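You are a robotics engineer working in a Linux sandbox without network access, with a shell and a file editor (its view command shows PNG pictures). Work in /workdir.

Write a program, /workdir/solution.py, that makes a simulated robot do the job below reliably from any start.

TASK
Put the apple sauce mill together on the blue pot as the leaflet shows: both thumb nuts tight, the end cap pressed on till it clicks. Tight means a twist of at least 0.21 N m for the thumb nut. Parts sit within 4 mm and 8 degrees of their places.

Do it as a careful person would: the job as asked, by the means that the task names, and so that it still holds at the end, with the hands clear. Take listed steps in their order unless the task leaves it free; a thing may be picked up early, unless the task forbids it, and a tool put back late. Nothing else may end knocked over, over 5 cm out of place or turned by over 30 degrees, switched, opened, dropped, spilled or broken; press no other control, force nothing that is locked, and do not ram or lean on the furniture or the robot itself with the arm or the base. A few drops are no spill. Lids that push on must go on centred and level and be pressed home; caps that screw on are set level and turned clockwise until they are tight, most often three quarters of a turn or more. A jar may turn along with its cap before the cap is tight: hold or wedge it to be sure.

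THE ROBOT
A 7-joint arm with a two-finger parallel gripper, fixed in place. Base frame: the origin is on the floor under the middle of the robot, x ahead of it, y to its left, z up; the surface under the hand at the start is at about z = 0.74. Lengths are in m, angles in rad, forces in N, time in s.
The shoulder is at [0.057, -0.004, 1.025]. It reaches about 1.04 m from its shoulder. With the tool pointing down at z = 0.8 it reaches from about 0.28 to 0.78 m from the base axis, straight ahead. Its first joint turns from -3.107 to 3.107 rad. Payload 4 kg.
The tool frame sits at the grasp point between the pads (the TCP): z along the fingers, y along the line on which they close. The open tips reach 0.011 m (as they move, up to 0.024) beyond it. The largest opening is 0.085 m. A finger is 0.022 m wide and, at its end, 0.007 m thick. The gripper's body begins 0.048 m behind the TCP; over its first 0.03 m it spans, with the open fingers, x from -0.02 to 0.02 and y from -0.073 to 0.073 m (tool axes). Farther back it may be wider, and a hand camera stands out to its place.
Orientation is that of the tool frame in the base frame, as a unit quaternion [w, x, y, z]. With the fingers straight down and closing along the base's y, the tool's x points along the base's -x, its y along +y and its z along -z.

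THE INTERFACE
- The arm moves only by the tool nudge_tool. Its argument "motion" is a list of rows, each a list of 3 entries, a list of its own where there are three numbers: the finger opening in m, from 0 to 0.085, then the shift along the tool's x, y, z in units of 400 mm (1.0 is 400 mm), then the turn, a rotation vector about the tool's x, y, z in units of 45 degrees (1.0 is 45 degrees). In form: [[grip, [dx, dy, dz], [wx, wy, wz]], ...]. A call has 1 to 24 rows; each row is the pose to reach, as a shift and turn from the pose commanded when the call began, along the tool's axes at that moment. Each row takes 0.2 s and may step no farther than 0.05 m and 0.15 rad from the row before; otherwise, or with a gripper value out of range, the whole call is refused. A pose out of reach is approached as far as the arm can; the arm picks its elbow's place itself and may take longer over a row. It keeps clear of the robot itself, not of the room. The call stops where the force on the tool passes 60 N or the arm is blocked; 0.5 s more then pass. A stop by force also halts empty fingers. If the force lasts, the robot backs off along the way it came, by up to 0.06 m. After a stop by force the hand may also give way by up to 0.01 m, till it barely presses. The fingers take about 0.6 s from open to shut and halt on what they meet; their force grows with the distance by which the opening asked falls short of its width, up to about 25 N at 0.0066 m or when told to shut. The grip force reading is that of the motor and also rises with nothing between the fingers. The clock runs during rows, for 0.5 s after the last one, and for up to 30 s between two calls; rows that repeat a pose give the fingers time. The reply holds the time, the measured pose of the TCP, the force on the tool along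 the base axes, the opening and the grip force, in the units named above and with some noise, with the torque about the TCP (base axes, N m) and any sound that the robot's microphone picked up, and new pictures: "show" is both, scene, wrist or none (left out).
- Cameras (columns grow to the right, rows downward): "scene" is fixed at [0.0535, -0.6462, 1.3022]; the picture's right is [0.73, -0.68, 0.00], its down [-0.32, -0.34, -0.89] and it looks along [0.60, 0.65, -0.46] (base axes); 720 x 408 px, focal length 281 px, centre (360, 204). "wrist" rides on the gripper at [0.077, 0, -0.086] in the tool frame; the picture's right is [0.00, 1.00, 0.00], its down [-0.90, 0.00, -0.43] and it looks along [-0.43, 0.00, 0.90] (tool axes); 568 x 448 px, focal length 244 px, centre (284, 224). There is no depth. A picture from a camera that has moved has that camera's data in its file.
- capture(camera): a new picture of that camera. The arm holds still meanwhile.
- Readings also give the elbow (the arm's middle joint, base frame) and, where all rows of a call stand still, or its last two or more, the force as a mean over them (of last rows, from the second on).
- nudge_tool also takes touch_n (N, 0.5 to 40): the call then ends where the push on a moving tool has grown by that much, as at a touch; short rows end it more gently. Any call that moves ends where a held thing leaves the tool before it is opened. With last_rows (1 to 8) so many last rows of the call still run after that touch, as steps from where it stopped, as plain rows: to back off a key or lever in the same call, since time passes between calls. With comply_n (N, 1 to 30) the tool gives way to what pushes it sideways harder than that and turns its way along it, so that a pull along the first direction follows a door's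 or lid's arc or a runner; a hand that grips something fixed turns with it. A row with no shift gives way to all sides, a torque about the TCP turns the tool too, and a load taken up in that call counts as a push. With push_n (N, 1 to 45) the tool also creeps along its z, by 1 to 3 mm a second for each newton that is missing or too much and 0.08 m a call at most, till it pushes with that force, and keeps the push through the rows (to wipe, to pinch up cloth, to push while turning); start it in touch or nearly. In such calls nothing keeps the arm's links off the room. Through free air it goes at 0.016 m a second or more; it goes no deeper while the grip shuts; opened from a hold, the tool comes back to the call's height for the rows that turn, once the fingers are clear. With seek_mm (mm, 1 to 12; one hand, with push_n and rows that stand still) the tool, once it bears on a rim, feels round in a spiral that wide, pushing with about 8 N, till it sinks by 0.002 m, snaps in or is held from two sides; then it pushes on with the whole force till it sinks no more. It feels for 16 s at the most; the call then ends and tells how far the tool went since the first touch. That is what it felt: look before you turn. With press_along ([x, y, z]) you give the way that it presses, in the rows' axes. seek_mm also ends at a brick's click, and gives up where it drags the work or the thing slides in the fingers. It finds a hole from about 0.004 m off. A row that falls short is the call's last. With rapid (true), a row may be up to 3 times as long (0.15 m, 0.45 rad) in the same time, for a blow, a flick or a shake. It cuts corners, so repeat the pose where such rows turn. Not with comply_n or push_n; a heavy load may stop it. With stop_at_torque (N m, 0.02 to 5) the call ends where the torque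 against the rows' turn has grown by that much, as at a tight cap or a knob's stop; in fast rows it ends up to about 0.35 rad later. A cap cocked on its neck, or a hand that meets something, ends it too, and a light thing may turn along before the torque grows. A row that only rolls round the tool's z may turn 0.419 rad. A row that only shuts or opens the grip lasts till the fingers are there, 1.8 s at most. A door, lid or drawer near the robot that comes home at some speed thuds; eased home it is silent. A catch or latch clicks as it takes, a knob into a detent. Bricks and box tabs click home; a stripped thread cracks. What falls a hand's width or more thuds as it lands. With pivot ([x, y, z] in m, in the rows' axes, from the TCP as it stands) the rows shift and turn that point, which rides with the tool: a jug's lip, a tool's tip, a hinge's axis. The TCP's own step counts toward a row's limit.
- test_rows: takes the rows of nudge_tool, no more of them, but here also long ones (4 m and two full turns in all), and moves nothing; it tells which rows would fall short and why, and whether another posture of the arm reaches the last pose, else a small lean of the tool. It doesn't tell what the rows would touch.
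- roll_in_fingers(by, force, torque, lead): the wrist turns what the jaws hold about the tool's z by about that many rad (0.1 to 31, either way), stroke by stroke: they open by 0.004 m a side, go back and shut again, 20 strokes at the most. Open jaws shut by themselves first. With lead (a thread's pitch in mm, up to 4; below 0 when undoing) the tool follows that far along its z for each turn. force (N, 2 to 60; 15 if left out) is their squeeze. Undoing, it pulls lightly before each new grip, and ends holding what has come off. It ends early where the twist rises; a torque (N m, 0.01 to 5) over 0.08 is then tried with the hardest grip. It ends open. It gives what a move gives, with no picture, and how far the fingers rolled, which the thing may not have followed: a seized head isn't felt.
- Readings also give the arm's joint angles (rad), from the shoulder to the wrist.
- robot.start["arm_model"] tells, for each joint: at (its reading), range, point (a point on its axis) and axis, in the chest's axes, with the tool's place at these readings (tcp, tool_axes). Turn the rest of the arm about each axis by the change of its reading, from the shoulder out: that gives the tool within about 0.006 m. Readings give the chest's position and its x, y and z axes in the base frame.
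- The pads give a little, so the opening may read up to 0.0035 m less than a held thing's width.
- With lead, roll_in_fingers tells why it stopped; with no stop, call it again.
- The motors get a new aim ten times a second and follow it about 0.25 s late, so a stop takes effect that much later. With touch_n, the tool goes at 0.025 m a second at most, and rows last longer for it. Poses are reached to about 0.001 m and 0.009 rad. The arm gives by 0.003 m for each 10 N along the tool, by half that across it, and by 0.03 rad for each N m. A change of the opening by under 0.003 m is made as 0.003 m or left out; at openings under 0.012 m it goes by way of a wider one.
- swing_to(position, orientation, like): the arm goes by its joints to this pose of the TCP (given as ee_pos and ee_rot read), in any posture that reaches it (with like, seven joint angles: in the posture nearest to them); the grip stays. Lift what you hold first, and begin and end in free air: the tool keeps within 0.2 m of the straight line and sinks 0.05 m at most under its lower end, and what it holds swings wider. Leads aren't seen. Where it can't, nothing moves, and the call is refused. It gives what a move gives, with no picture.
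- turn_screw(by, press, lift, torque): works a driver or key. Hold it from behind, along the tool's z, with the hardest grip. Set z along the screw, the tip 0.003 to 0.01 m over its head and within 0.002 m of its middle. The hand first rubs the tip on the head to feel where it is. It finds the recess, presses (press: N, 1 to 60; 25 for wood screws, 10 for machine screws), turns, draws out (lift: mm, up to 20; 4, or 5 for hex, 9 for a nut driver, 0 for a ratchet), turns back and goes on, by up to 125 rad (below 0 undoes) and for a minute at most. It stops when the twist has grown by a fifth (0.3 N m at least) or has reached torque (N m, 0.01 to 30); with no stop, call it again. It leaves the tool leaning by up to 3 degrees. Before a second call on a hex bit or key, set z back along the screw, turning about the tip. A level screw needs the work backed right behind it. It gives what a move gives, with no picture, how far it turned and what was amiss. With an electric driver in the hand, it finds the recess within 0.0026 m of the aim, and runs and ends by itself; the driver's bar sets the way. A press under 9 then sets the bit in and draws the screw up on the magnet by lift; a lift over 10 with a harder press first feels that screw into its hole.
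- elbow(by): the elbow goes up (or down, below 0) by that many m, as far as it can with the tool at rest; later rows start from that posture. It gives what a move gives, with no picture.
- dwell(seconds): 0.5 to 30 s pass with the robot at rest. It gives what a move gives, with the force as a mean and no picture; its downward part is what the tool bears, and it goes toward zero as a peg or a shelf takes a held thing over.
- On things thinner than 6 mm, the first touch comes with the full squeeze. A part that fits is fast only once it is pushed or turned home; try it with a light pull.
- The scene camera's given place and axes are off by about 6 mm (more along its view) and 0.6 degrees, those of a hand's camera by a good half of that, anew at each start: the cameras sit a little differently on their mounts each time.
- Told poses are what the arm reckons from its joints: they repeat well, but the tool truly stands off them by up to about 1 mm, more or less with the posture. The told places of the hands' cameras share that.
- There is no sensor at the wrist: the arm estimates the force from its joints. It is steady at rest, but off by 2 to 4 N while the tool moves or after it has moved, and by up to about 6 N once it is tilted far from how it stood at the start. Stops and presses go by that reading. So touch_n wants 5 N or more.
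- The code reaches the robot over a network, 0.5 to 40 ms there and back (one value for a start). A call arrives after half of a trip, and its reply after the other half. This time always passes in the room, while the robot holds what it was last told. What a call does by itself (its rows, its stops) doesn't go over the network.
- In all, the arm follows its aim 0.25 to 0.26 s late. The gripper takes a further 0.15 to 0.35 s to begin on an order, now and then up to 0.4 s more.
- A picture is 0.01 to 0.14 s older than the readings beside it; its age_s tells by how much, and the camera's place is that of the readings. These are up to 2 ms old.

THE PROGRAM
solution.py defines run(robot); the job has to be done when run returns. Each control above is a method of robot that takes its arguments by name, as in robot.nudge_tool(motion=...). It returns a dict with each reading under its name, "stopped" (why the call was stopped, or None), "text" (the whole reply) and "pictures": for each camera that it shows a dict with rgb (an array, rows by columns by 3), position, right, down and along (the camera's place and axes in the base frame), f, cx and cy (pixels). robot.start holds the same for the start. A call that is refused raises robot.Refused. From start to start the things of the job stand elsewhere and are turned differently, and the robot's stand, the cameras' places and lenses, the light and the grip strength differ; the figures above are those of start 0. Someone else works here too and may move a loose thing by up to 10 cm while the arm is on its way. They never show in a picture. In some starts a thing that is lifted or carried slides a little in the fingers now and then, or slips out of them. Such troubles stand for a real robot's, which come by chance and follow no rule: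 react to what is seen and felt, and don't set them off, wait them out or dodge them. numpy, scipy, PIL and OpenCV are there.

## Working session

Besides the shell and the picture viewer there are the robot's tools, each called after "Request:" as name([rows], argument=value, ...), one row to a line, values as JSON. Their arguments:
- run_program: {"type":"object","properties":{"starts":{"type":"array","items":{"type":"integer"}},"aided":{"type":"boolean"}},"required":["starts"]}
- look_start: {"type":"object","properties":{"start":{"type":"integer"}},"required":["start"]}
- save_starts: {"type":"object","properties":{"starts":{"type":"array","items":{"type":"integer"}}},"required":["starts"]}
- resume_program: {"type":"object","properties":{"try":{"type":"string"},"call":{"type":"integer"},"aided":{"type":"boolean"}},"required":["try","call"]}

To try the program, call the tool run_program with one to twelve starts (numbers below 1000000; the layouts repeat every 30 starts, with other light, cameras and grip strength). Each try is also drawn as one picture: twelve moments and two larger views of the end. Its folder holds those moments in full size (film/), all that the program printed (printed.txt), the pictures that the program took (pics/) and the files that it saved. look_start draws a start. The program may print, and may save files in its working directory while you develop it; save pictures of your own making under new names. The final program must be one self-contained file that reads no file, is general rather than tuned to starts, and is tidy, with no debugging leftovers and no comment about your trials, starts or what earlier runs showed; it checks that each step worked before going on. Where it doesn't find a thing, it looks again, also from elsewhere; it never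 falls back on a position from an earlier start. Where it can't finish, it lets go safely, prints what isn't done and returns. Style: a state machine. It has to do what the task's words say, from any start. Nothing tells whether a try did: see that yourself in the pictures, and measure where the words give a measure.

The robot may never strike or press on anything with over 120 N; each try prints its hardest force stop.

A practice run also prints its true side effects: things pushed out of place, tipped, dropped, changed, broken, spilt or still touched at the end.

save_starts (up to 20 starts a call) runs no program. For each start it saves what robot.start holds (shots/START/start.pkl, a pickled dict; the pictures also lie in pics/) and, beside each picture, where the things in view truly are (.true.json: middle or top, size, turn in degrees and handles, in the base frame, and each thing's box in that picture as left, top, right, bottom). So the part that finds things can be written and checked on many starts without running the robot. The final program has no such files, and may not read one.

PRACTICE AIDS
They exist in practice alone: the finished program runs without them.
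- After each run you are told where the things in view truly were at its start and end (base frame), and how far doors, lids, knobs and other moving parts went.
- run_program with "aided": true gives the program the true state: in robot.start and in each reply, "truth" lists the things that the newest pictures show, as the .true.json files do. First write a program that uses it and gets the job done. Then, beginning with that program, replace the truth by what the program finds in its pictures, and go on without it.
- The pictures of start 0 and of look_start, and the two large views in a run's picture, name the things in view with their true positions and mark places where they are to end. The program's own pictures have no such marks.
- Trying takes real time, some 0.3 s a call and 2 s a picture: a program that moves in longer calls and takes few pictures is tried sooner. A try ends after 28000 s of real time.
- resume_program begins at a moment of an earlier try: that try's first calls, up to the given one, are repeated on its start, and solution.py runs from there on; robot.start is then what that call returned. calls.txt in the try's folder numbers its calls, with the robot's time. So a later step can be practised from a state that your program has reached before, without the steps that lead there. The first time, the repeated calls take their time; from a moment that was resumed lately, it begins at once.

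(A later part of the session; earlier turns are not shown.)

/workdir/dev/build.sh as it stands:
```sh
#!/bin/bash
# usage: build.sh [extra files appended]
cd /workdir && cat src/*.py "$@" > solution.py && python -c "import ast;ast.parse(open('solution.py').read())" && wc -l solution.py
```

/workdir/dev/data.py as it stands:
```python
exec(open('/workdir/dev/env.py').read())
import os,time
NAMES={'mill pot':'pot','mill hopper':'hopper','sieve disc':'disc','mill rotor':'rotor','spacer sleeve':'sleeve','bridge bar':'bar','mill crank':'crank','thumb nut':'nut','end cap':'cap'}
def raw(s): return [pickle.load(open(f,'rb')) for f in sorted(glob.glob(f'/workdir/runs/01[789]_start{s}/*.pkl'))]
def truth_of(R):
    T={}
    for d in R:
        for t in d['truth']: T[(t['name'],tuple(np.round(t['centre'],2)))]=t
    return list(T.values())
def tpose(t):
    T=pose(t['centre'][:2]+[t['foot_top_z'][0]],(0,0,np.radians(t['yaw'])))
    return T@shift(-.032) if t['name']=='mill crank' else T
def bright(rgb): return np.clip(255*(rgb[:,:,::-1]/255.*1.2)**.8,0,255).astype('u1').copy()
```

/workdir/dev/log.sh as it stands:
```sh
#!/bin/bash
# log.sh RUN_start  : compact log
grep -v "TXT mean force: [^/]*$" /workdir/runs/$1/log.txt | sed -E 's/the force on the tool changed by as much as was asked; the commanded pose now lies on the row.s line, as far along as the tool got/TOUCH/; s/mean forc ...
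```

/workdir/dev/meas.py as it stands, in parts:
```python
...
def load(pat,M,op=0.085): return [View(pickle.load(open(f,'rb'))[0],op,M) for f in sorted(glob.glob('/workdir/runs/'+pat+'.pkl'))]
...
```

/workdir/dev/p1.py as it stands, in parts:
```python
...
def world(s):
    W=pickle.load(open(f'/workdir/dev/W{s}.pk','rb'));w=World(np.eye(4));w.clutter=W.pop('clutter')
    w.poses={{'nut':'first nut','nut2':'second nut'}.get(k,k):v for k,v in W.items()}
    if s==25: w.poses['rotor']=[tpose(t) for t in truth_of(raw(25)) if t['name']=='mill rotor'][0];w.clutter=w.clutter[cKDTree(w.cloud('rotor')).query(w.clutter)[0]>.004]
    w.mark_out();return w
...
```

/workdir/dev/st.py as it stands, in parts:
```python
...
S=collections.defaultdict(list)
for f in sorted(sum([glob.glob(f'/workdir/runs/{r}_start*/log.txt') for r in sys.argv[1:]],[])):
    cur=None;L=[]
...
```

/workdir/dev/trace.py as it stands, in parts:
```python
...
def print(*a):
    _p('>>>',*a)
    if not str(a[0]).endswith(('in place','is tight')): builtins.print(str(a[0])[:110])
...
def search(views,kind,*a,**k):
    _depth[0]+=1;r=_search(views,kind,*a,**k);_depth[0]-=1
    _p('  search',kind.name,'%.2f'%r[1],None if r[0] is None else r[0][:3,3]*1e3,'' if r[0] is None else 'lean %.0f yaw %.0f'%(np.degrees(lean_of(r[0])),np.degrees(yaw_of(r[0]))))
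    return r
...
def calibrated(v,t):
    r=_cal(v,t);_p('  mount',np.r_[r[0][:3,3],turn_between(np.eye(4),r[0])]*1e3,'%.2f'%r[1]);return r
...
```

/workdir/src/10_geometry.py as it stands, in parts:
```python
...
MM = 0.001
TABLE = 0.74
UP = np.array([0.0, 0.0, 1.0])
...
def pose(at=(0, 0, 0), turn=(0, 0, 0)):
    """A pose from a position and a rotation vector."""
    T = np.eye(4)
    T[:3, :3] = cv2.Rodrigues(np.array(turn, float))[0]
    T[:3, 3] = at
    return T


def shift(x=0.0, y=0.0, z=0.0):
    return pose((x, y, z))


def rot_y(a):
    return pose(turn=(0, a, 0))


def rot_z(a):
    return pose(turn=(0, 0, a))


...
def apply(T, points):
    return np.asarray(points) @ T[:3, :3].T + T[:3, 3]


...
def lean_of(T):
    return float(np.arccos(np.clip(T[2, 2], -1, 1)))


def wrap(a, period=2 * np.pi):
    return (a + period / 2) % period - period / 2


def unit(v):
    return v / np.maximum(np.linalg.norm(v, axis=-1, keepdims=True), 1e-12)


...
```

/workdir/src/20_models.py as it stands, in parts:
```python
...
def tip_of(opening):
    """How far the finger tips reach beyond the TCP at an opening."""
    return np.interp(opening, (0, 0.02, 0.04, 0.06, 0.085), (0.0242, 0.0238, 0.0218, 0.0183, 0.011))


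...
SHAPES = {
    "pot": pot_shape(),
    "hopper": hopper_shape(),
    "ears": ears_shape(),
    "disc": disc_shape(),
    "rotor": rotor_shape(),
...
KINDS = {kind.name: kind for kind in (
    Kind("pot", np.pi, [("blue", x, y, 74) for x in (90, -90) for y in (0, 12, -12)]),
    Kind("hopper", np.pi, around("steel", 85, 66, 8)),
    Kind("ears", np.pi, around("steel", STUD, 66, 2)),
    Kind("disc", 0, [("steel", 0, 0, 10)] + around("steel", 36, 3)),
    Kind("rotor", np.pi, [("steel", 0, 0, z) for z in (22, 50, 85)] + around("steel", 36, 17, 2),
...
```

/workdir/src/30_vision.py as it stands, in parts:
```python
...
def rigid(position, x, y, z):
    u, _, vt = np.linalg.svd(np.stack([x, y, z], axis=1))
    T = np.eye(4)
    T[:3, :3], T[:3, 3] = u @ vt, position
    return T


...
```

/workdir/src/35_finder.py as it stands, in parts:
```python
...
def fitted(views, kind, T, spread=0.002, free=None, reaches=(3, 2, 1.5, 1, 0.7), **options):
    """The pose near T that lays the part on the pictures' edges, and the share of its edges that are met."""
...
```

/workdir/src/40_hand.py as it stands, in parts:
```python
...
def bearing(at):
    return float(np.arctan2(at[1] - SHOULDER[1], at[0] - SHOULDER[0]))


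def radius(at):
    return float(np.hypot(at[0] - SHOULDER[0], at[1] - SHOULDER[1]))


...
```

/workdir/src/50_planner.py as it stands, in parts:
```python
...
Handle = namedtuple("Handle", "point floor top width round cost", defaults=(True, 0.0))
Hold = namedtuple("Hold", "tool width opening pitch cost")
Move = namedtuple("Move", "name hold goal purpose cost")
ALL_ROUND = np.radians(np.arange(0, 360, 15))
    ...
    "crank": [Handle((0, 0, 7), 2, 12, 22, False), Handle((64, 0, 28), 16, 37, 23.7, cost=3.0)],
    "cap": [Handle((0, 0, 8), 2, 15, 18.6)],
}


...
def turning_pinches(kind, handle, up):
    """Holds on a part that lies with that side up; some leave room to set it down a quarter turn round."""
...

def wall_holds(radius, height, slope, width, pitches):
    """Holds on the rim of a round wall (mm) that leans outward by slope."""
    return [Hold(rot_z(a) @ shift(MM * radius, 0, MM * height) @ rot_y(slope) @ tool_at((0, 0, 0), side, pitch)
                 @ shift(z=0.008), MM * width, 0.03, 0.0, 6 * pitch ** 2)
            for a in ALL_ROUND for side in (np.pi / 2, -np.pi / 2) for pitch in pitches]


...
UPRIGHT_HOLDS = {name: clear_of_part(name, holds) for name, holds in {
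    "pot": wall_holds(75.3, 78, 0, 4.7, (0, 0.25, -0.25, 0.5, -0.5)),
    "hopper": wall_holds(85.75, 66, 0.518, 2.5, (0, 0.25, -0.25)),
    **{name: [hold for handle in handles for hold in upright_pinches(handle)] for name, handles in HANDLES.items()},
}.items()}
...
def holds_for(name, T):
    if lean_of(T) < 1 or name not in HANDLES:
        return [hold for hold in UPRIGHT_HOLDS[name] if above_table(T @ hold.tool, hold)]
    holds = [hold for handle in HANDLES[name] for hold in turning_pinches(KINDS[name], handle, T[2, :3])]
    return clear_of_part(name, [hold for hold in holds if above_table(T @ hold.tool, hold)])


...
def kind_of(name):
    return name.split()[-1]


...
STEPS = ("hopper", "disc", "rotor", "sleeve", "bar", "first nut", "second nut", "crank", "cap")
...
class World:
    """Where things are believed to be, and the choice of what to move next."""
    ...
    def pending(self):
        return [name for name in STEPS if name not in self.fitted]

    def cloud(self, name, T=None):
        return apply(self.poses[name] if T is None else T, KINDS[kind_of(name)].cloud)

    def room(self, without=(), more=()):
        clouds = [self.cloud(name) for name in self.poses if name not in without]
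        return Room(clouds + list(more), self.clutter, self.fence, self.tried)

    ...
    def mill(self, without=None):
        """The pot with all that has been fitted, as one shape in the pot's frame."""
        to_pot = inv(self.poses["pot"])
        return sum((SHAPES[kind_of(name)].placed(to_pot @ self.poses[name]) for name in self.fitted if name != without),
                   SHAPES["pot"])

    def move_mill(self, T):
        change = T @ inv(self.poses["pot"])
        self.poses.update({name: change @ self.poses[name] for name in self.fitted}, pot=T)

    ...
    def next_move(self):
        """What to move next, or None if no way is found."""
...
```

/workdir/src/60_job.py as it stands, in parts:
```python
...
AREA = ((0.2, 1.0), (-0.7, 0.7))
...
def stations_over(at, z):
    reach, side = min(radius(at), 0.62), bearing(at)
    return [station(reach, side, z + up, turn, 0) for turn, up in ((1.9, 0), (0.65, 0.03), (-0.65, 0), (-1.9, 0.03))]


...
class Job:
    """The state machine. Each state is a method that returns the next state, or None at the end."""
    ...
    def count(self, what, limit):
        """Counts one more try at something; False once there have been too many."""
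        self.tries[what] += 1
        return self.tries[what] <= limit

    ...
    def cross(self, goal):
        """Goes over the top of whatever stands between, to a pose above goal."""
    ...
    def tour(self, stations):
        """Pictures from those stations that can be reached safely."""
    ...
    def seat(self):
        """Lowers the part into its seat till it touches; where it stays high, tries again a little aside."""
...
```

View /workdir/pics/a.png

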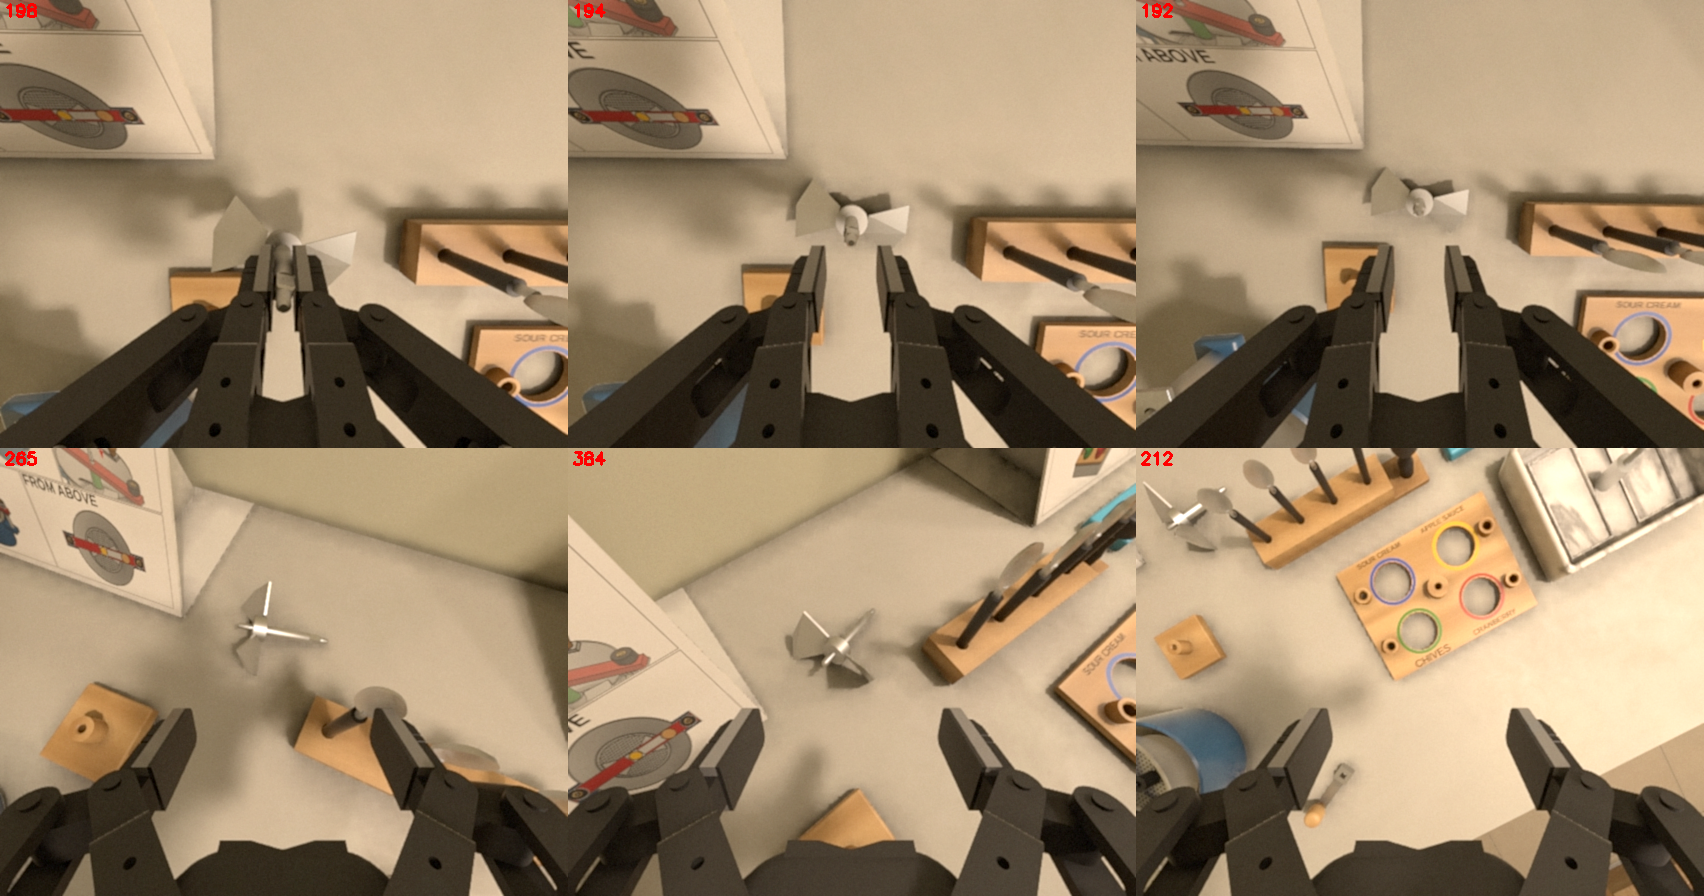

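```bash
cd /workdir && cat dev/drop.py; echo ------; cat dev/p2.py; echo ------; grep -h "DROP" runs/0[23]*_start*/log.txt | wc -l; for d in runs/0[23]*_start*; do [ -f $d/log.txt ] && grep -H "DROP" $d/log.txt | sed 's/runs\///; s/\/log.txt//'; done | cut -c1-120
```

```text
# ================= dev: forced drops over the mill
_S=int(os.getcwd().split('start')[-1]) if 'start' in os.getcwd() else 0
_rnd=np.random.default_rng(_S);_todo=set(_rnd.choice(STEPS,3,replace=False)) if not globals().get('_DROPS') else set(_DROPS[_S%len(_DROPS)])
_seat=Job.seat
def seat(self):
    n=self.move.name
    if n in _todo:
        _todo.discard(n);r=_rnd.choice([0,0,.02,.05]);a=_rnd.uniform(0,6.3)
        if r==0:
            self.line_up();self.go(self.tool_goal(self.entry()+_rnd.uniform(0,.02)),step=.012,rest=2)
        else: self.go(moved(self.hand.tool,(r*np.cos(a),r*np.sin(a),0)),step=.012,rest=2)
        _p('FORCED DROP',n,r)
        self.hand.set_grip(self.hand.width+.02);self.hand.set_grip(0.0)
        raise Trouble('forced drop of the '+n)
    return _seat(self)
Job.seat=seat
------
# planning for fallen parts
__name__='x'
exec(open('/workdir/dev/p1.py').read())
rnd=np.random.default_rng(int(sys.argv[2]) if len(sys.argv)>2 else 0)
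for s in eval(sys.argv[1]):
  for name,rests in (('rotor',[2]),('sleeve',[1]),('first nut',[1,2,3]),('crank',[1,3]),('cap',[1,2])):
    for r in rests:
        w=world(s);k=KINDS[kind_of(name)]
        if not w.pot_in_reach(w.poses['pot'],.004):
            w.poses['pot']=moved(w.poses['pot'],unit((SHOULDER-w.poses['pot'][:3,3])*[1,1,0])*.06)
        for n in STEPS[:STEPS.index(name)]: w.poses[n]=w.seat(n);w.fitted.append(n)
        for _ in range(50):
            T=pose(w.poses[name][:3,3]*[1,1,0]+np.r_[rnd.normal(0,.02,2),0])@rot_z(rnd.uniform(0,6.3))@k.rests[r]
            R=w.room([name]);c=w.cloud(name,T)
            if min(R.parts.query(c)[0].min(),R.clutter.query(c)[0].min())>.002: break
        w.poses[name]=T;o=[];t0=time.time()
        for i in range(5):
            m=w.next_move()
            if m is None: o.append('STUCK r%.2f'%radius(w.poses[name][:3,3]));break
            o.append('%s%s p%.0f l%.0f c%.1f'%(m.purpose[0],'' if m.name==name else ' '+m.name,np.degrees(m.hold.pitch),np.degrees(lean_of(m.goal)),m.cost))
            w.poses[m.name]=m.goal;w.parked.add(m.name)
            if kind_of(m.name)=='crank' and .5<lean_of(m.goal)<1.1: w.poses[m.name]=pose(m.goal[:3,3]*[1,1,0]+TABLE*UP)
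            if m.purpose=='fit': break
        print(s,name,r,'; '.join(o),'%.0fs'%(time.time()-t0),flush=True)
------
67
024_start13:[ 229 #107]   DROP disc [562.6  20.4 886.2] from pot 220
024_start13:[ 560 #335]   DROP cap [492.9 -93.5 986.3] from pot 351
024_start14:[ 234 #123]   DROP disc [ 676.3 -102.1  950.1] from pot 161
024_start15:[ 148 #70]   DROP disc [617.4 -78.7 949.2] from pot 250
024_start15:[ 215 #109]   DROP disc [605.6 -95.2 808.5] from pot 269
024_start16:[ 292 #164]   DROP first nut [489.4 232.  923.2] from pot 286
024_start16:[ 519 #302]   DROP crank [ 410.7 -131.9  807.7] from pot 350
024_start19:[ 272 #154]   DROP sleeve [727.5 243.7 921.9] from pot 229
025_start19:[ 169 #81]   DROP disc [ 620.1 -198.3  808.6] from pot 234
025_start20:[ 330 #197]   DROP crank [ 629.8 -300.3  968.4] from pot 362
025_start20:[ 449 #254]   DROP crank [373.   57.  803.9] from pot 260
025_start26:[ 228 #132]   DROP bar [366.6 141.7 966.3] from pot 298
026_start24:[ 153 #70]   DROP disc [ 554.2 -171.2  951.6] from pot 203
026_start4:[ 175 #75]   DROP hopper [648.8 129.3 903.2] from pot 83
026_start4:[ 457 #274]   DROP rotor [683.3  49.5 993.4] from pot 157
026_start40:[ 149 #67]   DROP disc [ 464.8 -210.8  810. ] from pot 314
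027_start13:[ 383 #213] FORCED DROP second nut 0.05
027_start15:[ 348 #207] FORCED DROP first nut 0.0
027_start15:[ 483 #283] FORCED DROP second nut 0.05
027_start15:[ 685 #407] FORCED DROP cap 0.0
027_start22:[ 210 #115] FORCED DROP rotor 0.0
027_start22:[ 402 #236] FORCED DROP first nut 0.0
027_start22:[ 730 #416] FORCED DROP cap 0.05
027_start23:[ 125 #52] FORCED DROP hopper 0.0
027_start23:[ 190 #93]   DROP hopper [710.7 329.2 976.9] from pot 196
027_start23:[ 366 #197] FORCED DROP sleeve 0.02
027_start24:[ 183 #93] FORCED DROP rotor 0.02
027_start24:[ 276 #143]   DROP rotor [485.2 279.8 858.9] from pot 313
027_start24:[ 507 #280]   DROP first nut [418.2 240.8 807.4] from pot 323
027_start24:[ 733 #414] FORCED DROP second nut 0.0
027_start24:[ 826 #463] FORCED DROP crank 0.02
027_start28:[ 234 #116] FORCED DROP disc 0.05
027_start3:[ 120 #50] FORCED DROP hopper 0.05
027_start38:[ 155 #74] FORCED DROP disc 0.02
027_start38:[ 264 #145] FORCED DROP rotor 0.0
027_start38:[ 269 #149]   DROP rotor [587.8 -16.8 962.2] from pot 133
027_start38:[ 570 #313] FORCED DROP sleeve 0.05
027_start43:[ 204 #114] FORCED DROP sleeve 0.0
027_start43:[ 380 #222] FORCED DROP first nut 0.05
027_start6:[ 101 #45]   DROP rotor [615.8 105.5 873.1] from pot 147
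027_start6:[ 381 #198] FORCED DROP sleeve 0.0
027_start6:[ 470 #248] FORCED DROP bar 0.0
027_start6:[ 610 #332]   DROP first nut [630.5 403.  947.9] from pot 340
027_start6:[ 749 #415]   DROP crank [674.3 -72.2 973. ] from pot 152
027_start6:[ 934 #511]   DROP crank [599.5 286.  908.4] from pot 241
027_start6:[1154 #636]   DROP cap [740.8 -31.  967.7] from pot 108
027_start6:[1285 #706] FORCED DROP cap 0.02
028_start63:[ 172 #87]   DROP rotor [ 711.4 -259.8  840.6] from pot 308
028_start63:[1135 #321]   DROP crank [ 677.9 -171.9  967.3] from pot 221
028_start63:[1375 #448]   DROP crank [536.  144.6 969.6] from pot 188
028_start65:[ 389 #217]   DROP bar [508.  167.7 802.6] from pot 214
028_start66:[ 186 #89]   DROP hopper [729.3 373.6 975.2] from pot 304
028_start66:[ 368 #208]   DROP bar [536.2 198.5 952.7] from pot 219
028_start67:[ 228 #131]   DROP bar [447.8 157.2 966.7] from pot 263
028_start67:[ 574 #227]   DROP second nut [383.4 283.  807.4] from pot 384
028_start67:[ 878 #301]   DROP crank [ 623.9 -223.5  967. ] from pot 280
028_start69:[ 864 #280]   DROP crank [ 556.5 -444.6  936. ] from pot 254
032_start61:[ 161 #69]   DROP disc [447.7  17.3 930.1] from pot 260
032_start65:[ 836 #259]   DROP crank [643.7 -15.5 911.3] from pot 151
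037_start78:[ 328 #174]   DROP bar [454.7 281.6 805.6] from pot 253
037_start83:[ 126 #48]   DROP hopper [709.7 325.  995.3] from pot 194
037_start83:[ 347 #188]   DROP first nut [584.1 368.9 894.8] from pot 272
037_start83:[ 430 #229]   DROP first nut [510.8 323.8 848.2] from pot 281
037_start85:[ 786 #235]   DROP cap [ 701.1 -260.3  919.6] from pot 329
038_start95:[ 256 #134]   DROP rotor [484.9 -78.9 949. ] from pot 302
039_start101:[ 800 #239]   DROP crank [ 610.6 -289.   967.5] from pot 312
039_start105:[ 854 #273]   DROP cap [620.1  44.6 970.2] from pot 132
```

```bash
cd /workdir && export OMP_NUM_THREADS=1 && cat > dev/p3a.py <<'E'
# snapshots of the world just before each part is taken
__name__='x'
exec(open('/workdir/dev/p1.py').read())
import copy
for s in eval(sys.argv[1]):
    w=world(s);snaps={}
    for i in range(24):
        if not w.pending(): break
        m=w.next_move()
        if m is None: break
        if m.name!='pot' and m.name not in snaps: snaps[m.name]=(copy.deepcopy(w.__dict__),m.goal)
        if m.name=='pot': w.move_mill(m.goal)
        else: w.poses[m.name]=m.goal
        if m.purpose=='fit': w.fitted.append(m.name)
        else: w.parked.add(m.name)
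    pickle.dump(snaps,open(f'/workdir/dev/S{s}.pk','wb'));print(s,len(snaps),w.pending(),flush=True)
E
(python dev/p3a.py 'range(0,30,2)' > /tmp/a0.txt 2>&1 & python dev/p3a.py 'range(1,30,2)' > /tmp/a1.txt 2>&1; wait); cat /tmp/a0.txt /tmp/a1.txt | tr '\n' ';'; head -20 dev/env.py
```

```text
load 1.9 {'pot': 136, 'hopper': 116, 'disc': 312, 'rotor': 624, 'sleeve': 312, 'bar': 124, 'nut': 312, 'crank': 336, 'cap': 312};0 9 [];2 9 [];4 9 [];6 9 [];8 9 [];10 9 [];12 9 [];14 9 [];16 9 [];18 9 [];20 9 [];22 9 [];24 9 [];26 9 [];28 9 [];load 1.7 {'pot': 136, 'hopper': 116, 'disc': 312, 'rotor': 624, 'sleeve': 312, 'bar': 124, 'nut': 312, 'crank': 336, 'cap': 312};1 9 [];3 9 [];5 9 [];7 9 [];9 9 [];11 9 [];13 9 [];15 9 [];17 9 [];19 9 [];21 9 [];23 9 [];25 9 [];27 9 [];29 9 [];import sys,glob,pickle,json
sys.path.insert(0,'/workdir/dev')
from tools import *
for _f in sorted(glob.glob('/workdir/src/*.py')): exec(compile(open(_f).read(),_f,'exec'))
np.set_printoptions(precision=3,suppress=True,linewidth=170)
def overlay(view,items,c=None,half=None,N=420,gain=1.3,box=None):
    """items: (shape, world pose[, options]); zoomed crop around world point c"""
    if box is None:
        u=view.project(np.array(c,float));h=half*view.f/apply(inv(view.camera),c)[2]*1.1
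    else: u,h=np.array(box[:2]),box[2]
    k=N/(2*h);A=np.array([[k,0,N/2-k*u[0]],[0,k,N/2-k*u[1]]])
    im=cv2.warpAffine(view.rgb[:,:,::-1].copy(),A,(N,N),flags=cv2.INTER_CUBIC)
    im=np.clip(255*(im/255.*gain)**.8,0,255).astype('u1')
    for it in items:
        i,uv,n,w=view.edges(it[0],inv(view.camera)@it[1],**(it[2] if len(it)>2 else {}))
        for p in uv@A[:,:2].T+A[:,2]: cv2.circle(im,(int(p[0]*16),int(p[1]*16)),14,(255,255,0),-1,cv2.LINE_AA,4)
    return im
```

```bash
cd /workdir && export OMP_NUM_THREADS=1 && cat > dev/p3.py <<'E'
# Monte Carlo of dropped parts: does the planner find a chain of moves?
__name__='x'
exec(open('/workdir/dev/p1.py').read())
import copy
def case(s,name,seed):
    rnd=np.random.default_rng([s,STEPS.index(name),seed])
    d,goal=pickle.load(open(f'/workdir/dev/S{s}.pk','rb'))[name]
    w=World(np.eye(4));w.__dict__.update(copy.deepcopy(d));k=KINDS[kind_of(name)]
    R=w.room([name]);a=w.poses[name][:3,3];b=goal[:3,3]
    r=int(rnd.integers(len(k.rests)))
    if len(k.rests)>1 and r==0 and rnd.random()<.7: r=int(rnd.integers(1,len(k.rests)))
    for _ in range(300):
        t=max(0,rnd.uniform(-.7,.9));p=(a+(b-a)*t)*[1,1,0]+np.r_[rnd.normal(0,.055,2),0]
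        T=pose(p)@rot_z(rnd.uniform(0,6.3))@k.rests[r];c=w.cloud(name,T)
        if np.linalg.norm((p-w.poses['pot'][:3,3])[:2])<.085 or c[:,0].min()<w.front-.12 or c[:,0].max()>w.front+.56: continue
        if 'hopper' in w.pending() and name!='hopper' and np.linalg.norm((p-w.poses['hopper'][:3,3])[:2])<.07: continue
        if min(R.parts.query(c)[0].min(),R.clutter.query(c)[0].min())>.003: break
    else: return None,None
    w.poses[name]=T;w.parked.discard(name);return w,r
def chain(w,name):
    o=[]
    for i in range(7):
        m=w.next_move()
        if m is None: o.append('STUCK');break
        o.append('%s%s p%.0f l%.0f c%.1f'%(m.purpose[0],'' if m.name==name else ' '+m.name,np.degrees(m.hold.pitch),np.degrees(lean_of(m.goal)),m.cost))
        if m.name=='pot': w.move_mill(m.goal);continue
        w.poses[m.name]=m.goal;w.parked.add(m.name)
        if kind_of(m.name)=='crank' and .5<lean_of(m.goal)<1.1: w.poses[m.name]=pose(m.goal[:3,3]*[1,1,0]+TABLE*UP)
        if m.purpose=='fit':
            w.fitted.append(m.name)
            if m.name==name: break
        if m.name==name and name!=w.pending()[0]: break
    else: o.append('LOOP')
    return o
if len(sys.argv)>2 and sys.argv[0].endswith('p3.py'):
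  for seed in eval(sys.argv[2]):
   for s in eval(sys.argv[1]):
    for name in eval(sys.argv[3]) if len(sys.argv)>3 else STEPS:
        w,r=case(s,name,seed)
        if w is None: continue
        t0=time.time();T=w.poses[name];p=apply(T,KINDS[kind_of(name)].middle)
        print(seed,s,name,r,'r%.2f pot%.2f'%(radius(p),np.linalg.norm((p-w.poses['pot'][:3,3])[:2])),'; '.join(chain(w,name)),'%.0fs'%(time.time()-t0),flush=True)
E
(timeout 560 python dev/p3.py 'range(0,30,2)' '[0]' > /tmp/a0.txt 2>&1 & timeout 560 python dev/p3.py 'range(1,30,2)' '[0]' > /tmp/a1.txt 2>&1; wait); cat /tmp/a0.txt /tmp/a1.txt > /tmp/base0.txt; wc -l /tmp/base0.txt; grep -E "STUCK|LOOP|c[0-9][0-9]\.|Error" /tmp/base0.txt
```

```text
186 /tmp/base0.txt
0 0 sleeve 1 r0.63 pot0.11 p p-112 l90 c10.2; p p-45 l0 c2.0; f p0 l0 c0.1 10s
0 0 first nut 2 r0.45 pot0.13 p p165 l180 c10.6; p p150 l90 c12.2; p p82 l90 c15.2; p p60 l0 c1.5; f p8 l0 c0.3 24s
0 0 crank 3 r0.70 pot0.15 p p-172 l156 c15.0; p p120 l57 c6.9; f p0 l0 c0.4 3s
0 4 sleeve 1 r0.75 pot0.46 p p-120 l90 c11.1; p p60 l0 c1.5; f p0 l0 c0.2 10s
0 4 first nut 1 r0.76 pot0.13 p p-112 l90 c11.6; p p60 l0 c1.7; f p0 l0 c0.3 14s
0 12 first nut 1 r0.72 pot0.10 f hopper p0 l0 c1.1; f disc p-8 l0 c0.3; f rotor p0 l0 c0.2; f sleeve p0 l0 c0.1; f bar p-8 l0 c0.8; d pot p0 l0 c1.6; p p98 l90 c9.6; LOOP 16s
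0 14 first nut 3 r0.55 pot0.10 d pot p0 l0 c16.1; f p8 l0 c0.5 3s
0 14 crank 1 r0.75 pot0.11 f hopper p0 l0 c0.3; p rotor p8 l0 c0.9; f disc p0 l0 c0.2; f rotor p0 l0 c0.4; f sleeve p0 l0 c0.1; f bar p-8 l0 c0.9; f first nut p-16 l0 c0.8; LOOP 15s
0 16 cap 1 r0.73 pot0.35 p p82 l90 c11.0; p p60 l0 c4.1; f p0 l0 c0.4 6s
0 18 sleeve 1 r0.48 pot0.13 p p98 l90 c10.5; p p45 l0 c1.5; f p-8 l0 c0.1 8s
0 18 crank 1 r0.60 pot0.15 p p105 l90 c13.4; p p60 l0 c4.4; f p0 l0 c0.7 7s
0 20 rotor 2 r0.45 pot0.40 p p98 l105 c10.3; p p60 l0 c2.3; f p0 l0 c0.0 7s
0 20 crank 3 r0.65 pot0.39 p p150 l156 c10.4; p p120 l57 c6.8; f p-8 l0 c0.7 10s
0 3 sleeve 1 r0.73 pot0.11 d pot p0 l0 c2.7; p p98 l90 c10.0; p p60 l0 c1.4; f p0 l0 c0.0 8s
0 3 crank 2 r0.67 pot0.26 p p82 l90 c13.2; p p60 l0 c4.6; f p-8 l0 c0.7 12s
0 5 crank 1 r0.57 pot0.18 p p105 l90 c12.9; p p60 l0 c5.8; f p-8 l0 c1.1 18s
0 9 crank 2 r0.58 pot0.14 p p82 l90 c12.3; p p60 l0 c4.5; f p-8 l0 c0.8 11s
0 11 rotor 2 r0.73 pot0.31 p p82 l105 c10.9; p p60 l0 c1.8; f p0 l0 c0.1 6s
0 11 crank 2 r0.59 pot0.54 p p82 l90 c12.3; p p53 l0 c4.5; f p0 l0 c0.8 12s
0 15 first nut 1 r0.53 pot0.13 p p-98 l90 c10.4; p p60 l0 c2.5; f p0 l0 c0.3 13s
0 15 crank 2 r0.81 pot0.31 d pot p0 l0 c2.8; STUCK 2s
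0 17 rotor 2 r0.53 pot0.22 p p98 l105 c10.0; p p60 l0 c2.4; f p0 l0 c0.1 5s
0 17 sleeve 1 r0.80 pot0.47 p p-128 l90 c16.0; p p60 l0 c1.7; f p0 l0 c0.1 6s
0 17 crank 1 r0.74 pot0.12 d pot p0 l0 c2.0; p p105 l90 c13.1; p p60 l0 c4.5; f p-8 l0 c0.7 6s
```

```bash
cd /workdir && export OMP_NUM_THREADS=1 && cp -r src dev/old/src_040 && cat > dev/p4.py <<'E'
# far landings
__name__='x'
exec(open('/workdir/dev/p3.py').read())
def farcase(s,name,seed):
    rnd=np.random.default_rng([s,STEPS.index(name),seed,7])
    d,goal=pickle.load(open(f'/workdir/dev/S{s}.pk','rb'))[name]
    if 'hopper' not in d['fitted']: return None,None
    w=World(np.eye(4));w.__dict__.update(copy.deepcopy(d));k=KINDS[kind_of(name)];R=w.room([name])
    r=int(rnd.integers(1,len(k.rests)))
    for _ in range(300):
        rr=rnd.uniform(.77,.88);a=bearing(w.poses[name][:3,3])*rnd.uniform(.3,1)+rnd.normal(0,.1);p=np.array([.06+rr*np.cos(a),rr*np.sin(a),0])
        T=pose(p)@rot_z(rnd.uniform(0,6.3))@k.rests[r];c=w.cloud(name,T)
        if np.linalg.norm((p-w.poses['pot'][:3,3])[:2])<.1 or c[:,0].max()>w.front+.54 or c[:,1].max()>w.fence[1]-.03: continue
        if min(R.parts.query(c)[0].min(),R.clutter.query(c)[0].min())>.004: break
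    else: return None,None
    w.poses[name]=T;w.parked.discard(name);return w,r
if sys.argv[0].endswith('p4.py'):
  for s in eval(sys.argv[1]):
    for name in ('rotor','sleeve','first nut','crank','cap'):
        w,r=farcase(s,name,0)
        if w is None: continue
        t0=time.time();T=w.poses[name];p=apply(T,KINDS[kind_of(name)].middle)
        print(s,name,r,'r%.2f pot%.2f ax%.0f'%(radius(p),np.linalg.norm((p-w.poses['pot'][:3,3])[:2]),np.degrees(wrap(np.arctan2(T[1,2],T[0,2])-bearing(p)))),'; '.join(chain(w,name)),'%.0fs'%(time.time()-t0),flush=True)
E
(timeout 560 python dev/p4.py 'range(0,30,2)' > /tmp/a0.txt 2>&1 & timeout 560 python dev/p4.py 'range(1,30,2)' > /tmp/a1.txt 2>&1; wait); cat /tmp/a0.txt /tmp/a1.txt > /tmp/far0.txt; wc -l /tmp/far0.txt; grep -cE "STUCK|LOOP" /tmp/far0.txt;  grep -E "STUCK|LOOP|Error" /tmp/far0.txt | cut -c1-110
```

```text
148 /tmp/far0.txt
10
0 sleeve 1 r0.87 pot0.34 ax-82 STUCK 0s
2 sleeve 1 r0.84 pot0.41 ax-106 STUCK 0s
4 crank 1 r0.82 pot0.37 ax-71 STUCK 0s
10 crank 3 r0.89 pot0.53 ax-65 STUCK 0s
18 sleeve 1 r0.87 pot0.34 ax114 STUCK 1s
26 rotor 2 r0.81 pot0.29 ax60 d pot p0 l0 c3.7; STUCK 5s
1 first nut 1 r0.85 pot0.23 ax102 d pot p0 l0 c1.7; d pot p0 l0 c1.7; STUCK 5s
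5 crank 1 r0.84 pot0.21 ax-77 d pot p0 l0 c1.8; d pot p0 l0 c1.6; d pot p0 l0 c1.6; STUCK 7s
23 sleeve 1 r0.86 pot0.25 ax-91 d pot p0 l0 c1.5; STUCK 2s
29 rotor 2 r0.86 pot0.23 ax-94 p first nut p32 l0 c2.1; d pot p0 l0 c1.5; STUCK 5s
```

```bash
cd /workdir && export OMP_NUM_THREADS=1 && cat dev/ed.py && python - <<'E'
exec(open('/workdir/dev/ed.py').read())
f='/workdir/src/50_planner.py'
import inspect
s=open(f).read()
a='''    "cap": [Handle((0, 0, 8), 2, 15, 18.6)],
}
'''
b=a+'''FACES = {
    "rotor": [((x, 0, 14.7), (0.22 * np.sign(x), -0.49 * np.sign(x), 1), 3) for x in (34, -34)],
    "sleeve": [((0, 0, 15), UP, 30)],
    "nut": [((0, 0, 8.9), UP, 17.8)],
    "crank": [((0, 0, 6), UP, 12.1), ((32, 0, 2.5), UP, 5)],
    "cap": [((0, 0, 8), UP, 16)],
}
'''
assert s.count(a)==1;s=s.replace(a,b)
a='''def wall_holds('''
b='''def flat_pinches(point, normal, width):
    """Holds on two flat faces (mm) of a part that has fallen over; they can fetch it, but not right it."""
    y = unit(np.array(normal, float))
    z = unit(np.cross((1, 0, 0), y))
    return [Hold(rigid(MM * np.array(point), side * np.cross(y, z), side * y, z) @ rot_y(a)
                 @ shift(z=MM * depth - tip_of(MM * width)), MM * width, MM * width + 0.016, 0.0, 8 - 0.3 * depth)
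            for side in (1, -1) for a in ALL_ROUND for depth in (-2, 1, 4, 7)]


def wall_holds('''
assert s.count(a)==1;s=s.replace(a,b)
a='''for hold in turning_pinches(KINDS[name], handle, T[2, :3])]
'''
b=a+'''    holds += [hold for faces in FACES.get(name, ()) for hold in flat_pinches(*faces)]
'''
assert s.count(a)==1;s=s.replace(a,b)
open(f,'w').write(s)
E
cat > dev/x.py <<'E'
__name__='x'
exec(open('/workdir/dev/p4.py').read())
for s,name in [(0,'sleeve'),(2,'sleeve'),(4,'crank'),(10,'crank'),(18,'sleeve'),(26,'rotor'),(1,'first nut'),(5,'crank'),(23,'sleeve'),(29,'rotor')]:
    w,r=farcase(s,name,0);print(s,name,'; '.join(chain(w,name)),flush=True)
E
python dev/x.py
```

```text
def sub(f,a,b,n=1):
    f='/workdir/src/'+f if '/' not in f else f
    s=open(f).read();assert s.count(a)>=1,(f,a[:60]);open(f,'w').write(s.replace(a,b) if n==0 else s.replace(a,b,n))
def cut(f,a,b,new):
    f='/workdir/src/'+f if '/' not in f else f
    s=open(f).read();i=s.index(a);j=s.index(b,i+1) if b else len(s);open(f,'w').write(s[:i]+new+s[j:])
load 1.9 {'pot': 136, 'hopper': 116, 'disc': 312, 'rotor': 624, 'sleeve': 312, 'bar': 124, 'nut': 312, 'crank': 336, 'cap': 312}
0 sleeve p p0 l90 c16.7; p p60 l0 c1.5; f p0 l0 c0.1
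2 sleeve p p0 l90 c16.6; p p60 l0 c1.5; f p0 l0 c0.1
4 crank p p0 l90 c16.0; p p-45 l0 c4.7; f p0 l0 c0.7
10 crank STUCK
18 sleeve p p0 l90 c23.0; p p60 l0 c1.9; f p-8 l0 c0.1
26 rotor p p0 l105 c37.6; p p60 l0 c2.3; f p0 l0 c0.3
1 first nut p p0 l90 c15.5; p p53 l0 c1.6; f p0 l0 c0.3
5 crank p p0 l90 c16.8; p p60 l0 c5.2; f p-8 l0 c1.1
23 sleeve p p0 l90 c16.3; p p60 l0 c1.5; f p8 l0 c0.1
29 rotor p p0 l105 c15.7; p p-60 l0 c2.1; f p0 l0 c0.4
```

```bash
cd /workdir && python - <<'E'
import glob,re
ids=sorted(int(re.findall(r'(\d+)_wrist',f)[0]) for f in glob.glob('runs/040_start111/pics/*_wrist.png'))[1:]
L=[l.split() for l in open('runs/040_start111/calls.txt')]
caps=[l for l in L if l[3]=='capture']
print(len(ids),len(caps))
for i,c in zip(ids,caps):
    if 180<i<215: print(i,c)
E
sed -n 160,176p runs/040_start111/calls.txt; cat dev/fast.py
```

```text
309 309
182 ['154', '305.5', 's', 'capture']
187 ['159', '311.3', 's', 'capture']
192 ['163', '316.9', 's', 'capture']
194 ['165', '318.4', 's', 'capture']
198 ['169', '324.6', 's', 'capture']
206 ['176', '337.5', 's', 'capture']
209 ['179', '341.8', 's', 'capture']
212 ['182', '344.5', 's', 'capture']
160 312.9 s nudge_tool
161 315.5 s swing_to
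162 316.9 s nudge_tool
163 316.9 s capture
164 318.3 s nudge_tool
165 318.4 s capture
166 321.4 s nudge_tool
167 322.8 s nudge_tool
168 324.5 s nudge_tool
169 324.6 s capture
170 326.6 s nudge_tool
171 328.0 s nudge_tool
172 330.3 s nudge_tool
173 331.9 s nudge_tool
174 336.3 s swing_to
175 337.4 s nudge_tool
176 337.5 s capture

def _tighten(self):
    self.loose_nuts.pop(0);return self.choose
Job.run_down=_tighten
```

```bash
cd /workdir && cat > dev/res.py <<'E'

# ================= dev: resume 040_start111 after the rotor fell
def _calibrate(self,views):
    w=self.world;pot=pose((.623,.083,TABLE))@rot_z(np.radians(6));w.poses['pot']=pot
    for n in ('hopper','disc'): w.poses[n]=w.seat(n);w.fitted.append(n)
    w.fence=(.925,.66);w.front=.478
    more=self.tour(stations_over(pot[:3,3],.97))
    bar,sure=search(views+more,KINDS['bar'],AREA)
    self.hand.mount,share=calibrated(views+more,[(w.mill(),pot),(SHAPES['bar'],bar)])
    self.calibrated=True;self.dropped['rotor']=np.array([.82,-.06,.9]);self.move=Move('rotor',UPRIGHT_HOLDS['rotor'][0],pot,'fit',0)
    return more
Job.calibrate=_calibrate
_caf=Job.count_as_fitted
def count_as_fitted(self,name):
    _caf(self,name)
    if name=='sleeve': self.choose=self.give_up
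Job.count_as_fitted=count_as_fitted
E
dev/build.sh dev/trace.py dev/res.py
```

```text
2232 solution.py
```

Request:
resume_program(try="040_start111", call=175)

```text
start 111: the program ran to its end; ended at 1078 s after 341 calls; force stops 0; side effects: none; picture: runs/041_start111/film.png
truly, at the start (base frame, m): mill pot middle [0.722, 0.164, 0.813], turned 9.0 degrees; mill hopper middle [0.687, 0.511, 0.773], turned -74.0 degrees; sieve disc middle [0.613, -0.009, 0.75], turned -94.0 degrees; mill rotor middle [0.848, -0.065, 0.787], turned -105.0 degrees; spacer sleeve middle [0.513, 0.545, 0.755], turned 4.0 degrees; bridge bar middle [0.704, 0.315, 0.745], turned 1.0 degrees; mill crank middle [0.478, -0.074, 0.761], turned 115.0 degrees; thumb nut middle [0.528, 0.315, 0.749], turned 43.0 degrees; thumb nut middle [0.535, 0.395, 0.749], turned -93.0 degrees; end cap middle [0.489, 0.072, 0.748], turned 124.0 degrees
truly, at the end (base frame, m): mill pot middle [0.623, 0.083, 0.813], turned 6.0 degrees; mill hopper middle [0.624, 0.083, 0.832], turned -174.0 degrees; sieve disc middle [0.623, 0.083, 0.812], turned -82.0 degrees; mill rotor middle [0.623, 0.083, 0.854], turned -174.0 degrees; spacer sleeve middle [0.624, 0.084, 0.849], turned -26.0 degrees; bridge bar middle [0.704, 0.315, 0.745], turned 1.0 degrees; mill crank middle [0.478, -0.074, 0.761], turned 115.0 degrees; thumb nut middle [0.528, 0.315, 0.749], turned 43.0 degrees; thumb nut middle [0.535, 0.395, 0.749], turned -93.0 degrees; end cap middle [0.489, 0.072, 0.748], turned 124.0 degrees; rotor rest middle [0.765, -0.005, 0.756], turned -90.0 degrees; topping spoon middle [0.841, -0.199, 0.809], turned -104.0 degrees; apple sauce mill leaflet middle [0.994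, 0.2, 0.873], turned -90.0 degrees
carry: stopped in row 4: the held thing left the tool; the commanded pose is now the measured one
not done: fit the bar, fit the first nut, fit the second nut, fit the crank, fit the cap
```

```bash
cd /workdir && dev/log.sh 041_start111 190 | grep -vE "search|conf (bar|sleeve|cap|nut|crank)" | head -90
```

```text
[337 #1] SURVEY 
[380 #31] mount [0.3 2.5 2.3 -3.9 0. 0.6] 0.58
[380 #31] mill v 10 [0.5 -1.5 0.3] share 0.56
[380 #31] mill v 10 [-0.1 -0.1 -0. ] share 0.56
[439 #43] conf rotor v 14 [0.1 -1. -1.7 -0.7 0.1 -0.2] sure 0.20
[439 #43] conf rotor v 14 [0.1 -1. -1.7 -0.7 0.1 -0.2] sure 0.19
[476 #67] mill v 22 [-0.1 -0.1 -0.1] share 0.55
[476 #67] mill v 22 [-0.2 -0.4 -0. ] share 0.55
[476 #67] found {'pot': [623, 81, 740], 'bar': [702, 314, 740], 'sleeve': [512, 544, 740], 'cap': [530, 391, 746, 7], 'first nut': [527, 314, 740], 'crank': [491, -105, 740], 'second nut': [
[476 #67] EXAMINE 
[513 #70] EXAMINE 
[549 #87] EXAMINE 
[570 #97] EXAMINE 
[603 #112] EXAMINE 
[638 #127] EXAMINE 
[663 #136] EXAMINE 
[688 #142] MEASURE_MILL 
[709 #154] mill v 47 [0.2 0.1 0. ] share 0.57
[709 #154] mill v 47 [0.1 -0.2 -0.1] share 0.57
[709 #154] MOVE park rotor pitch 0 cost 15.9 lean 104>104 from [899.8 -78.9 767.7] to [510.5 -267.5 766.5]
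[709 #154] APPROACH rotor
[723 #158] conf rotor v 48 [-0.5 0.8 -1.1 -0.7 0.3 0.3] sure 0.34
[726 #160] conf rotor v 49 [0.5 -0.1 0.7 1. -0.1 -0.3] sure 0.41
[732 #164] held v 50 [-0.7 -0.8 -2.1 0.8 0.9 -0.1] share 0.50 w3.1
[734 #165] DROP rotor [824.2 -104.1 872.1] from pot 273
[734 #165] TXT stopped in row 4: the held thing left the tool; the commanded pose is now the measured one | z872.1 F [1.6 -1.2 0.4] w0.0
[734 #165] >>> carry: stopped in row 4: the held thing left the tool; the commanded pose is now the measured one
[734 #165] RECOVER 
[738 #167] SURVEY 
[765 #186] mill v 56 [-0.6 0. -0. ] share 0.54
[765 #186] mill v 56 [-0.7 1.2 0. ] share 0.54
[799 #198] conf rotor v 60 [0.2 -1.4 -1. -1.6 -0. -0.3] sure 0.20
[799 #198] conf rotor v 60 [0.2 -1.4 -1. -1.6 -0. -0.3] sure 0.19
[822 #206] short by [-1. 0.9 1.6]
[839 #222] mill v 68 [0.1 -0.1 0. ] share 0.53
[839 #222] mill v 68 [-0.7 0.1 -0.2] share 0.53
[839 #222] found {'pot': [623, 81, 740], 'bar': [702, 314, 740], 'sleeve': [512, 544, 740], 'cap': [530, 392, 747, 7], 'first nut': [527, 314, 740], 'second nut': [534, 394, 740], 'crank': [
[839 #222] EXAMINE 
[882 #228] conf rotor v 70 [0. 0.4 -0.5 -0.8 0.2 -0.4] sure 0.43
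[882 #228] MOVE park rotor pitch -135 cost 11.2 lean 104>104 from [863.3 -80.9 766.5] to [515.1 -272.6 766.3]
[882 #228] APPROACH rotor
[890 #232] conf rotor v 71 [0.2 0.2 0.8 0.9 0.6 -0.3] sure 0.46
[892 #234] conf rotor v 72 [-0.3 0.1 0.6 0.5 -0.1 0. ] sure 0.55
[898 #238] held v 73 [-0.2 -0. 0.4 -0.2 -0.7 0.2] share 0.59 w10.1
[907 #243] SET_DOWN 
[907 #244] held v 74 [0.3 -0.5 0.2 -0.8 -3.7 1.2] share 0.56 w10.1
[911 #246] TXT stopped in row 10: TOUCH | z770.1 F [-1.2 0.9 0.5] w10.1
[911 #246] lowered [0.2 -0.4 0.2] stop
[914 #249] conf rotor v 75 [-1. -0.6 1.3 1.2 -0.5 0.1] sure 0.42
[914 #249] EXAMINE 
[932 #259] conf rotor v 78 [-1. -0.4 -1.3 -1.7 -0.2 0.5] sure 0.46
[932 #259] MOVE park rotor pitch 60 cost 2.2 lean 104>0 from [513. -274. 765.9] to [638. -120. 740.]
[932 #259] APPROACH rotor
[945 #264] conf rotor v 79 [-0.1 0. -0. 0.8 -0.1 -0.4] sure 0.38
[947 #266] conf rotor v 80 [-0.1 -0.1 0.5 0.7 -0.8 0.1] sure 0.44
[954 #270] held v 81 [-0. -0.2 -0.2 -1.1 -0. 0.3] share 0.48 w10.1
[964 #274] SET_DOWN 
[964 #275] held v 82 [0.9 0.1 -0.2 -4.1 1.3 2.2] share 0.58 w10.1
[969 #277] TXT stopped in row 9: TOUCH | z789.7 F [-2. 1.4 2.6] w10.1
[969 #277] lowered [0.6 0.2 0.3] stop
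[972 #280] conf rotor v 83 [-0.2 0.4 0.7 -0.4 -0.5 0.8] sure 0.42
[972 #280] EXAMINE 
[1009 #298] conf rotor v 87 [0.4 -0.2 -1.2 0. 0.7 -0.9] sure 0.50
[1009 #298] MOVE fit rotor pitch 0 cost 0.4 lean 0>0 from [638.7 -119.7 739.4] to [623.1 81.5 807. ]
[1009 #298] APPROACH rotor
[1018 #302] conf rotor v 88 [0.1 -0.1 1.1 0.3 0. -0.1] sure 0.45
[1019 #304] conf rotor v 89 [0.1 0.1 -0.1 -0. -0.1 -0. ] sure 0.51
[1025 #308] held v 90 [-0.9 0.1 0.2 0.1 0.5 0.4] share 0.52 w10.1
[1034 #312] held v 91 [-0. 0. -1.4 -0.3 -0.1 0.1] share 0.59 w10.1
[1034 #312] mill v 91 [0.3 -0.1 -0. ] share 0.62
[1036 #314] held v 92 [-0. 0.1 -1. -0.1 0.1 -0.4] share 0.60 w10.1
[1036 #314] mill v 92 [0.1 0.1 0. ] share 0.60
[1039 #316] TXT stopped in row 6: TOUCH | z876.1 F [-1.3 1.1 1.1] w10.1
[1039 #316] lowered [-0.1 0.6 1.1] stop
[1042 #319] seated rotor v 93 [-0.5 1. -1.6] rel [-0.4 1.1] share 0.52
[1042 #319] >>> the rotor is in place
[1042 #319] MOVE fit sleeve pitch 8 cost 0.1 lean 0>0 from [512.1 543.8 740. ] to [623.1 82.5 834. ]
[1042 #319] APPROACH sleeve
[1058 #329] held v 96 [-0.3 -0. 0.3 0.1 0.1 0. ] share 0.65 w21.5
[1064 #333] held v 97 [-0.2 -0. 0.4 0.1 0.4 0. ] share 0.53 w21.1
[1064 #333] mill v 97 [0. -0. 0.] share 0.57
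[1066 #335] held v 98 [-0.2 -0. 0.3 -0. 0.3 0. ] share 0.55 w21.1
[1066 #335] mill v 98 [0.3 0.2 0. ] share 0.59
[1072 #337] TXT stopped in row 21: TOUCH | z869.0 F [-0.7 -0.5 2. ] w21.1
[1072 #337] lowered [0.3 -0. -0.3] stop
[1075 #340] seated sleeve v 99 [-0. -0.1 0. ] rel [-0.4 1. ] share 0.45
[1075 #340] >>> the sleeve is in place
[1075 #340] GIVE_UP 
[1075 #340] >>> not done: fit the bar, fit the first nut, fit the second nut, fit the crank, fit the cap
```

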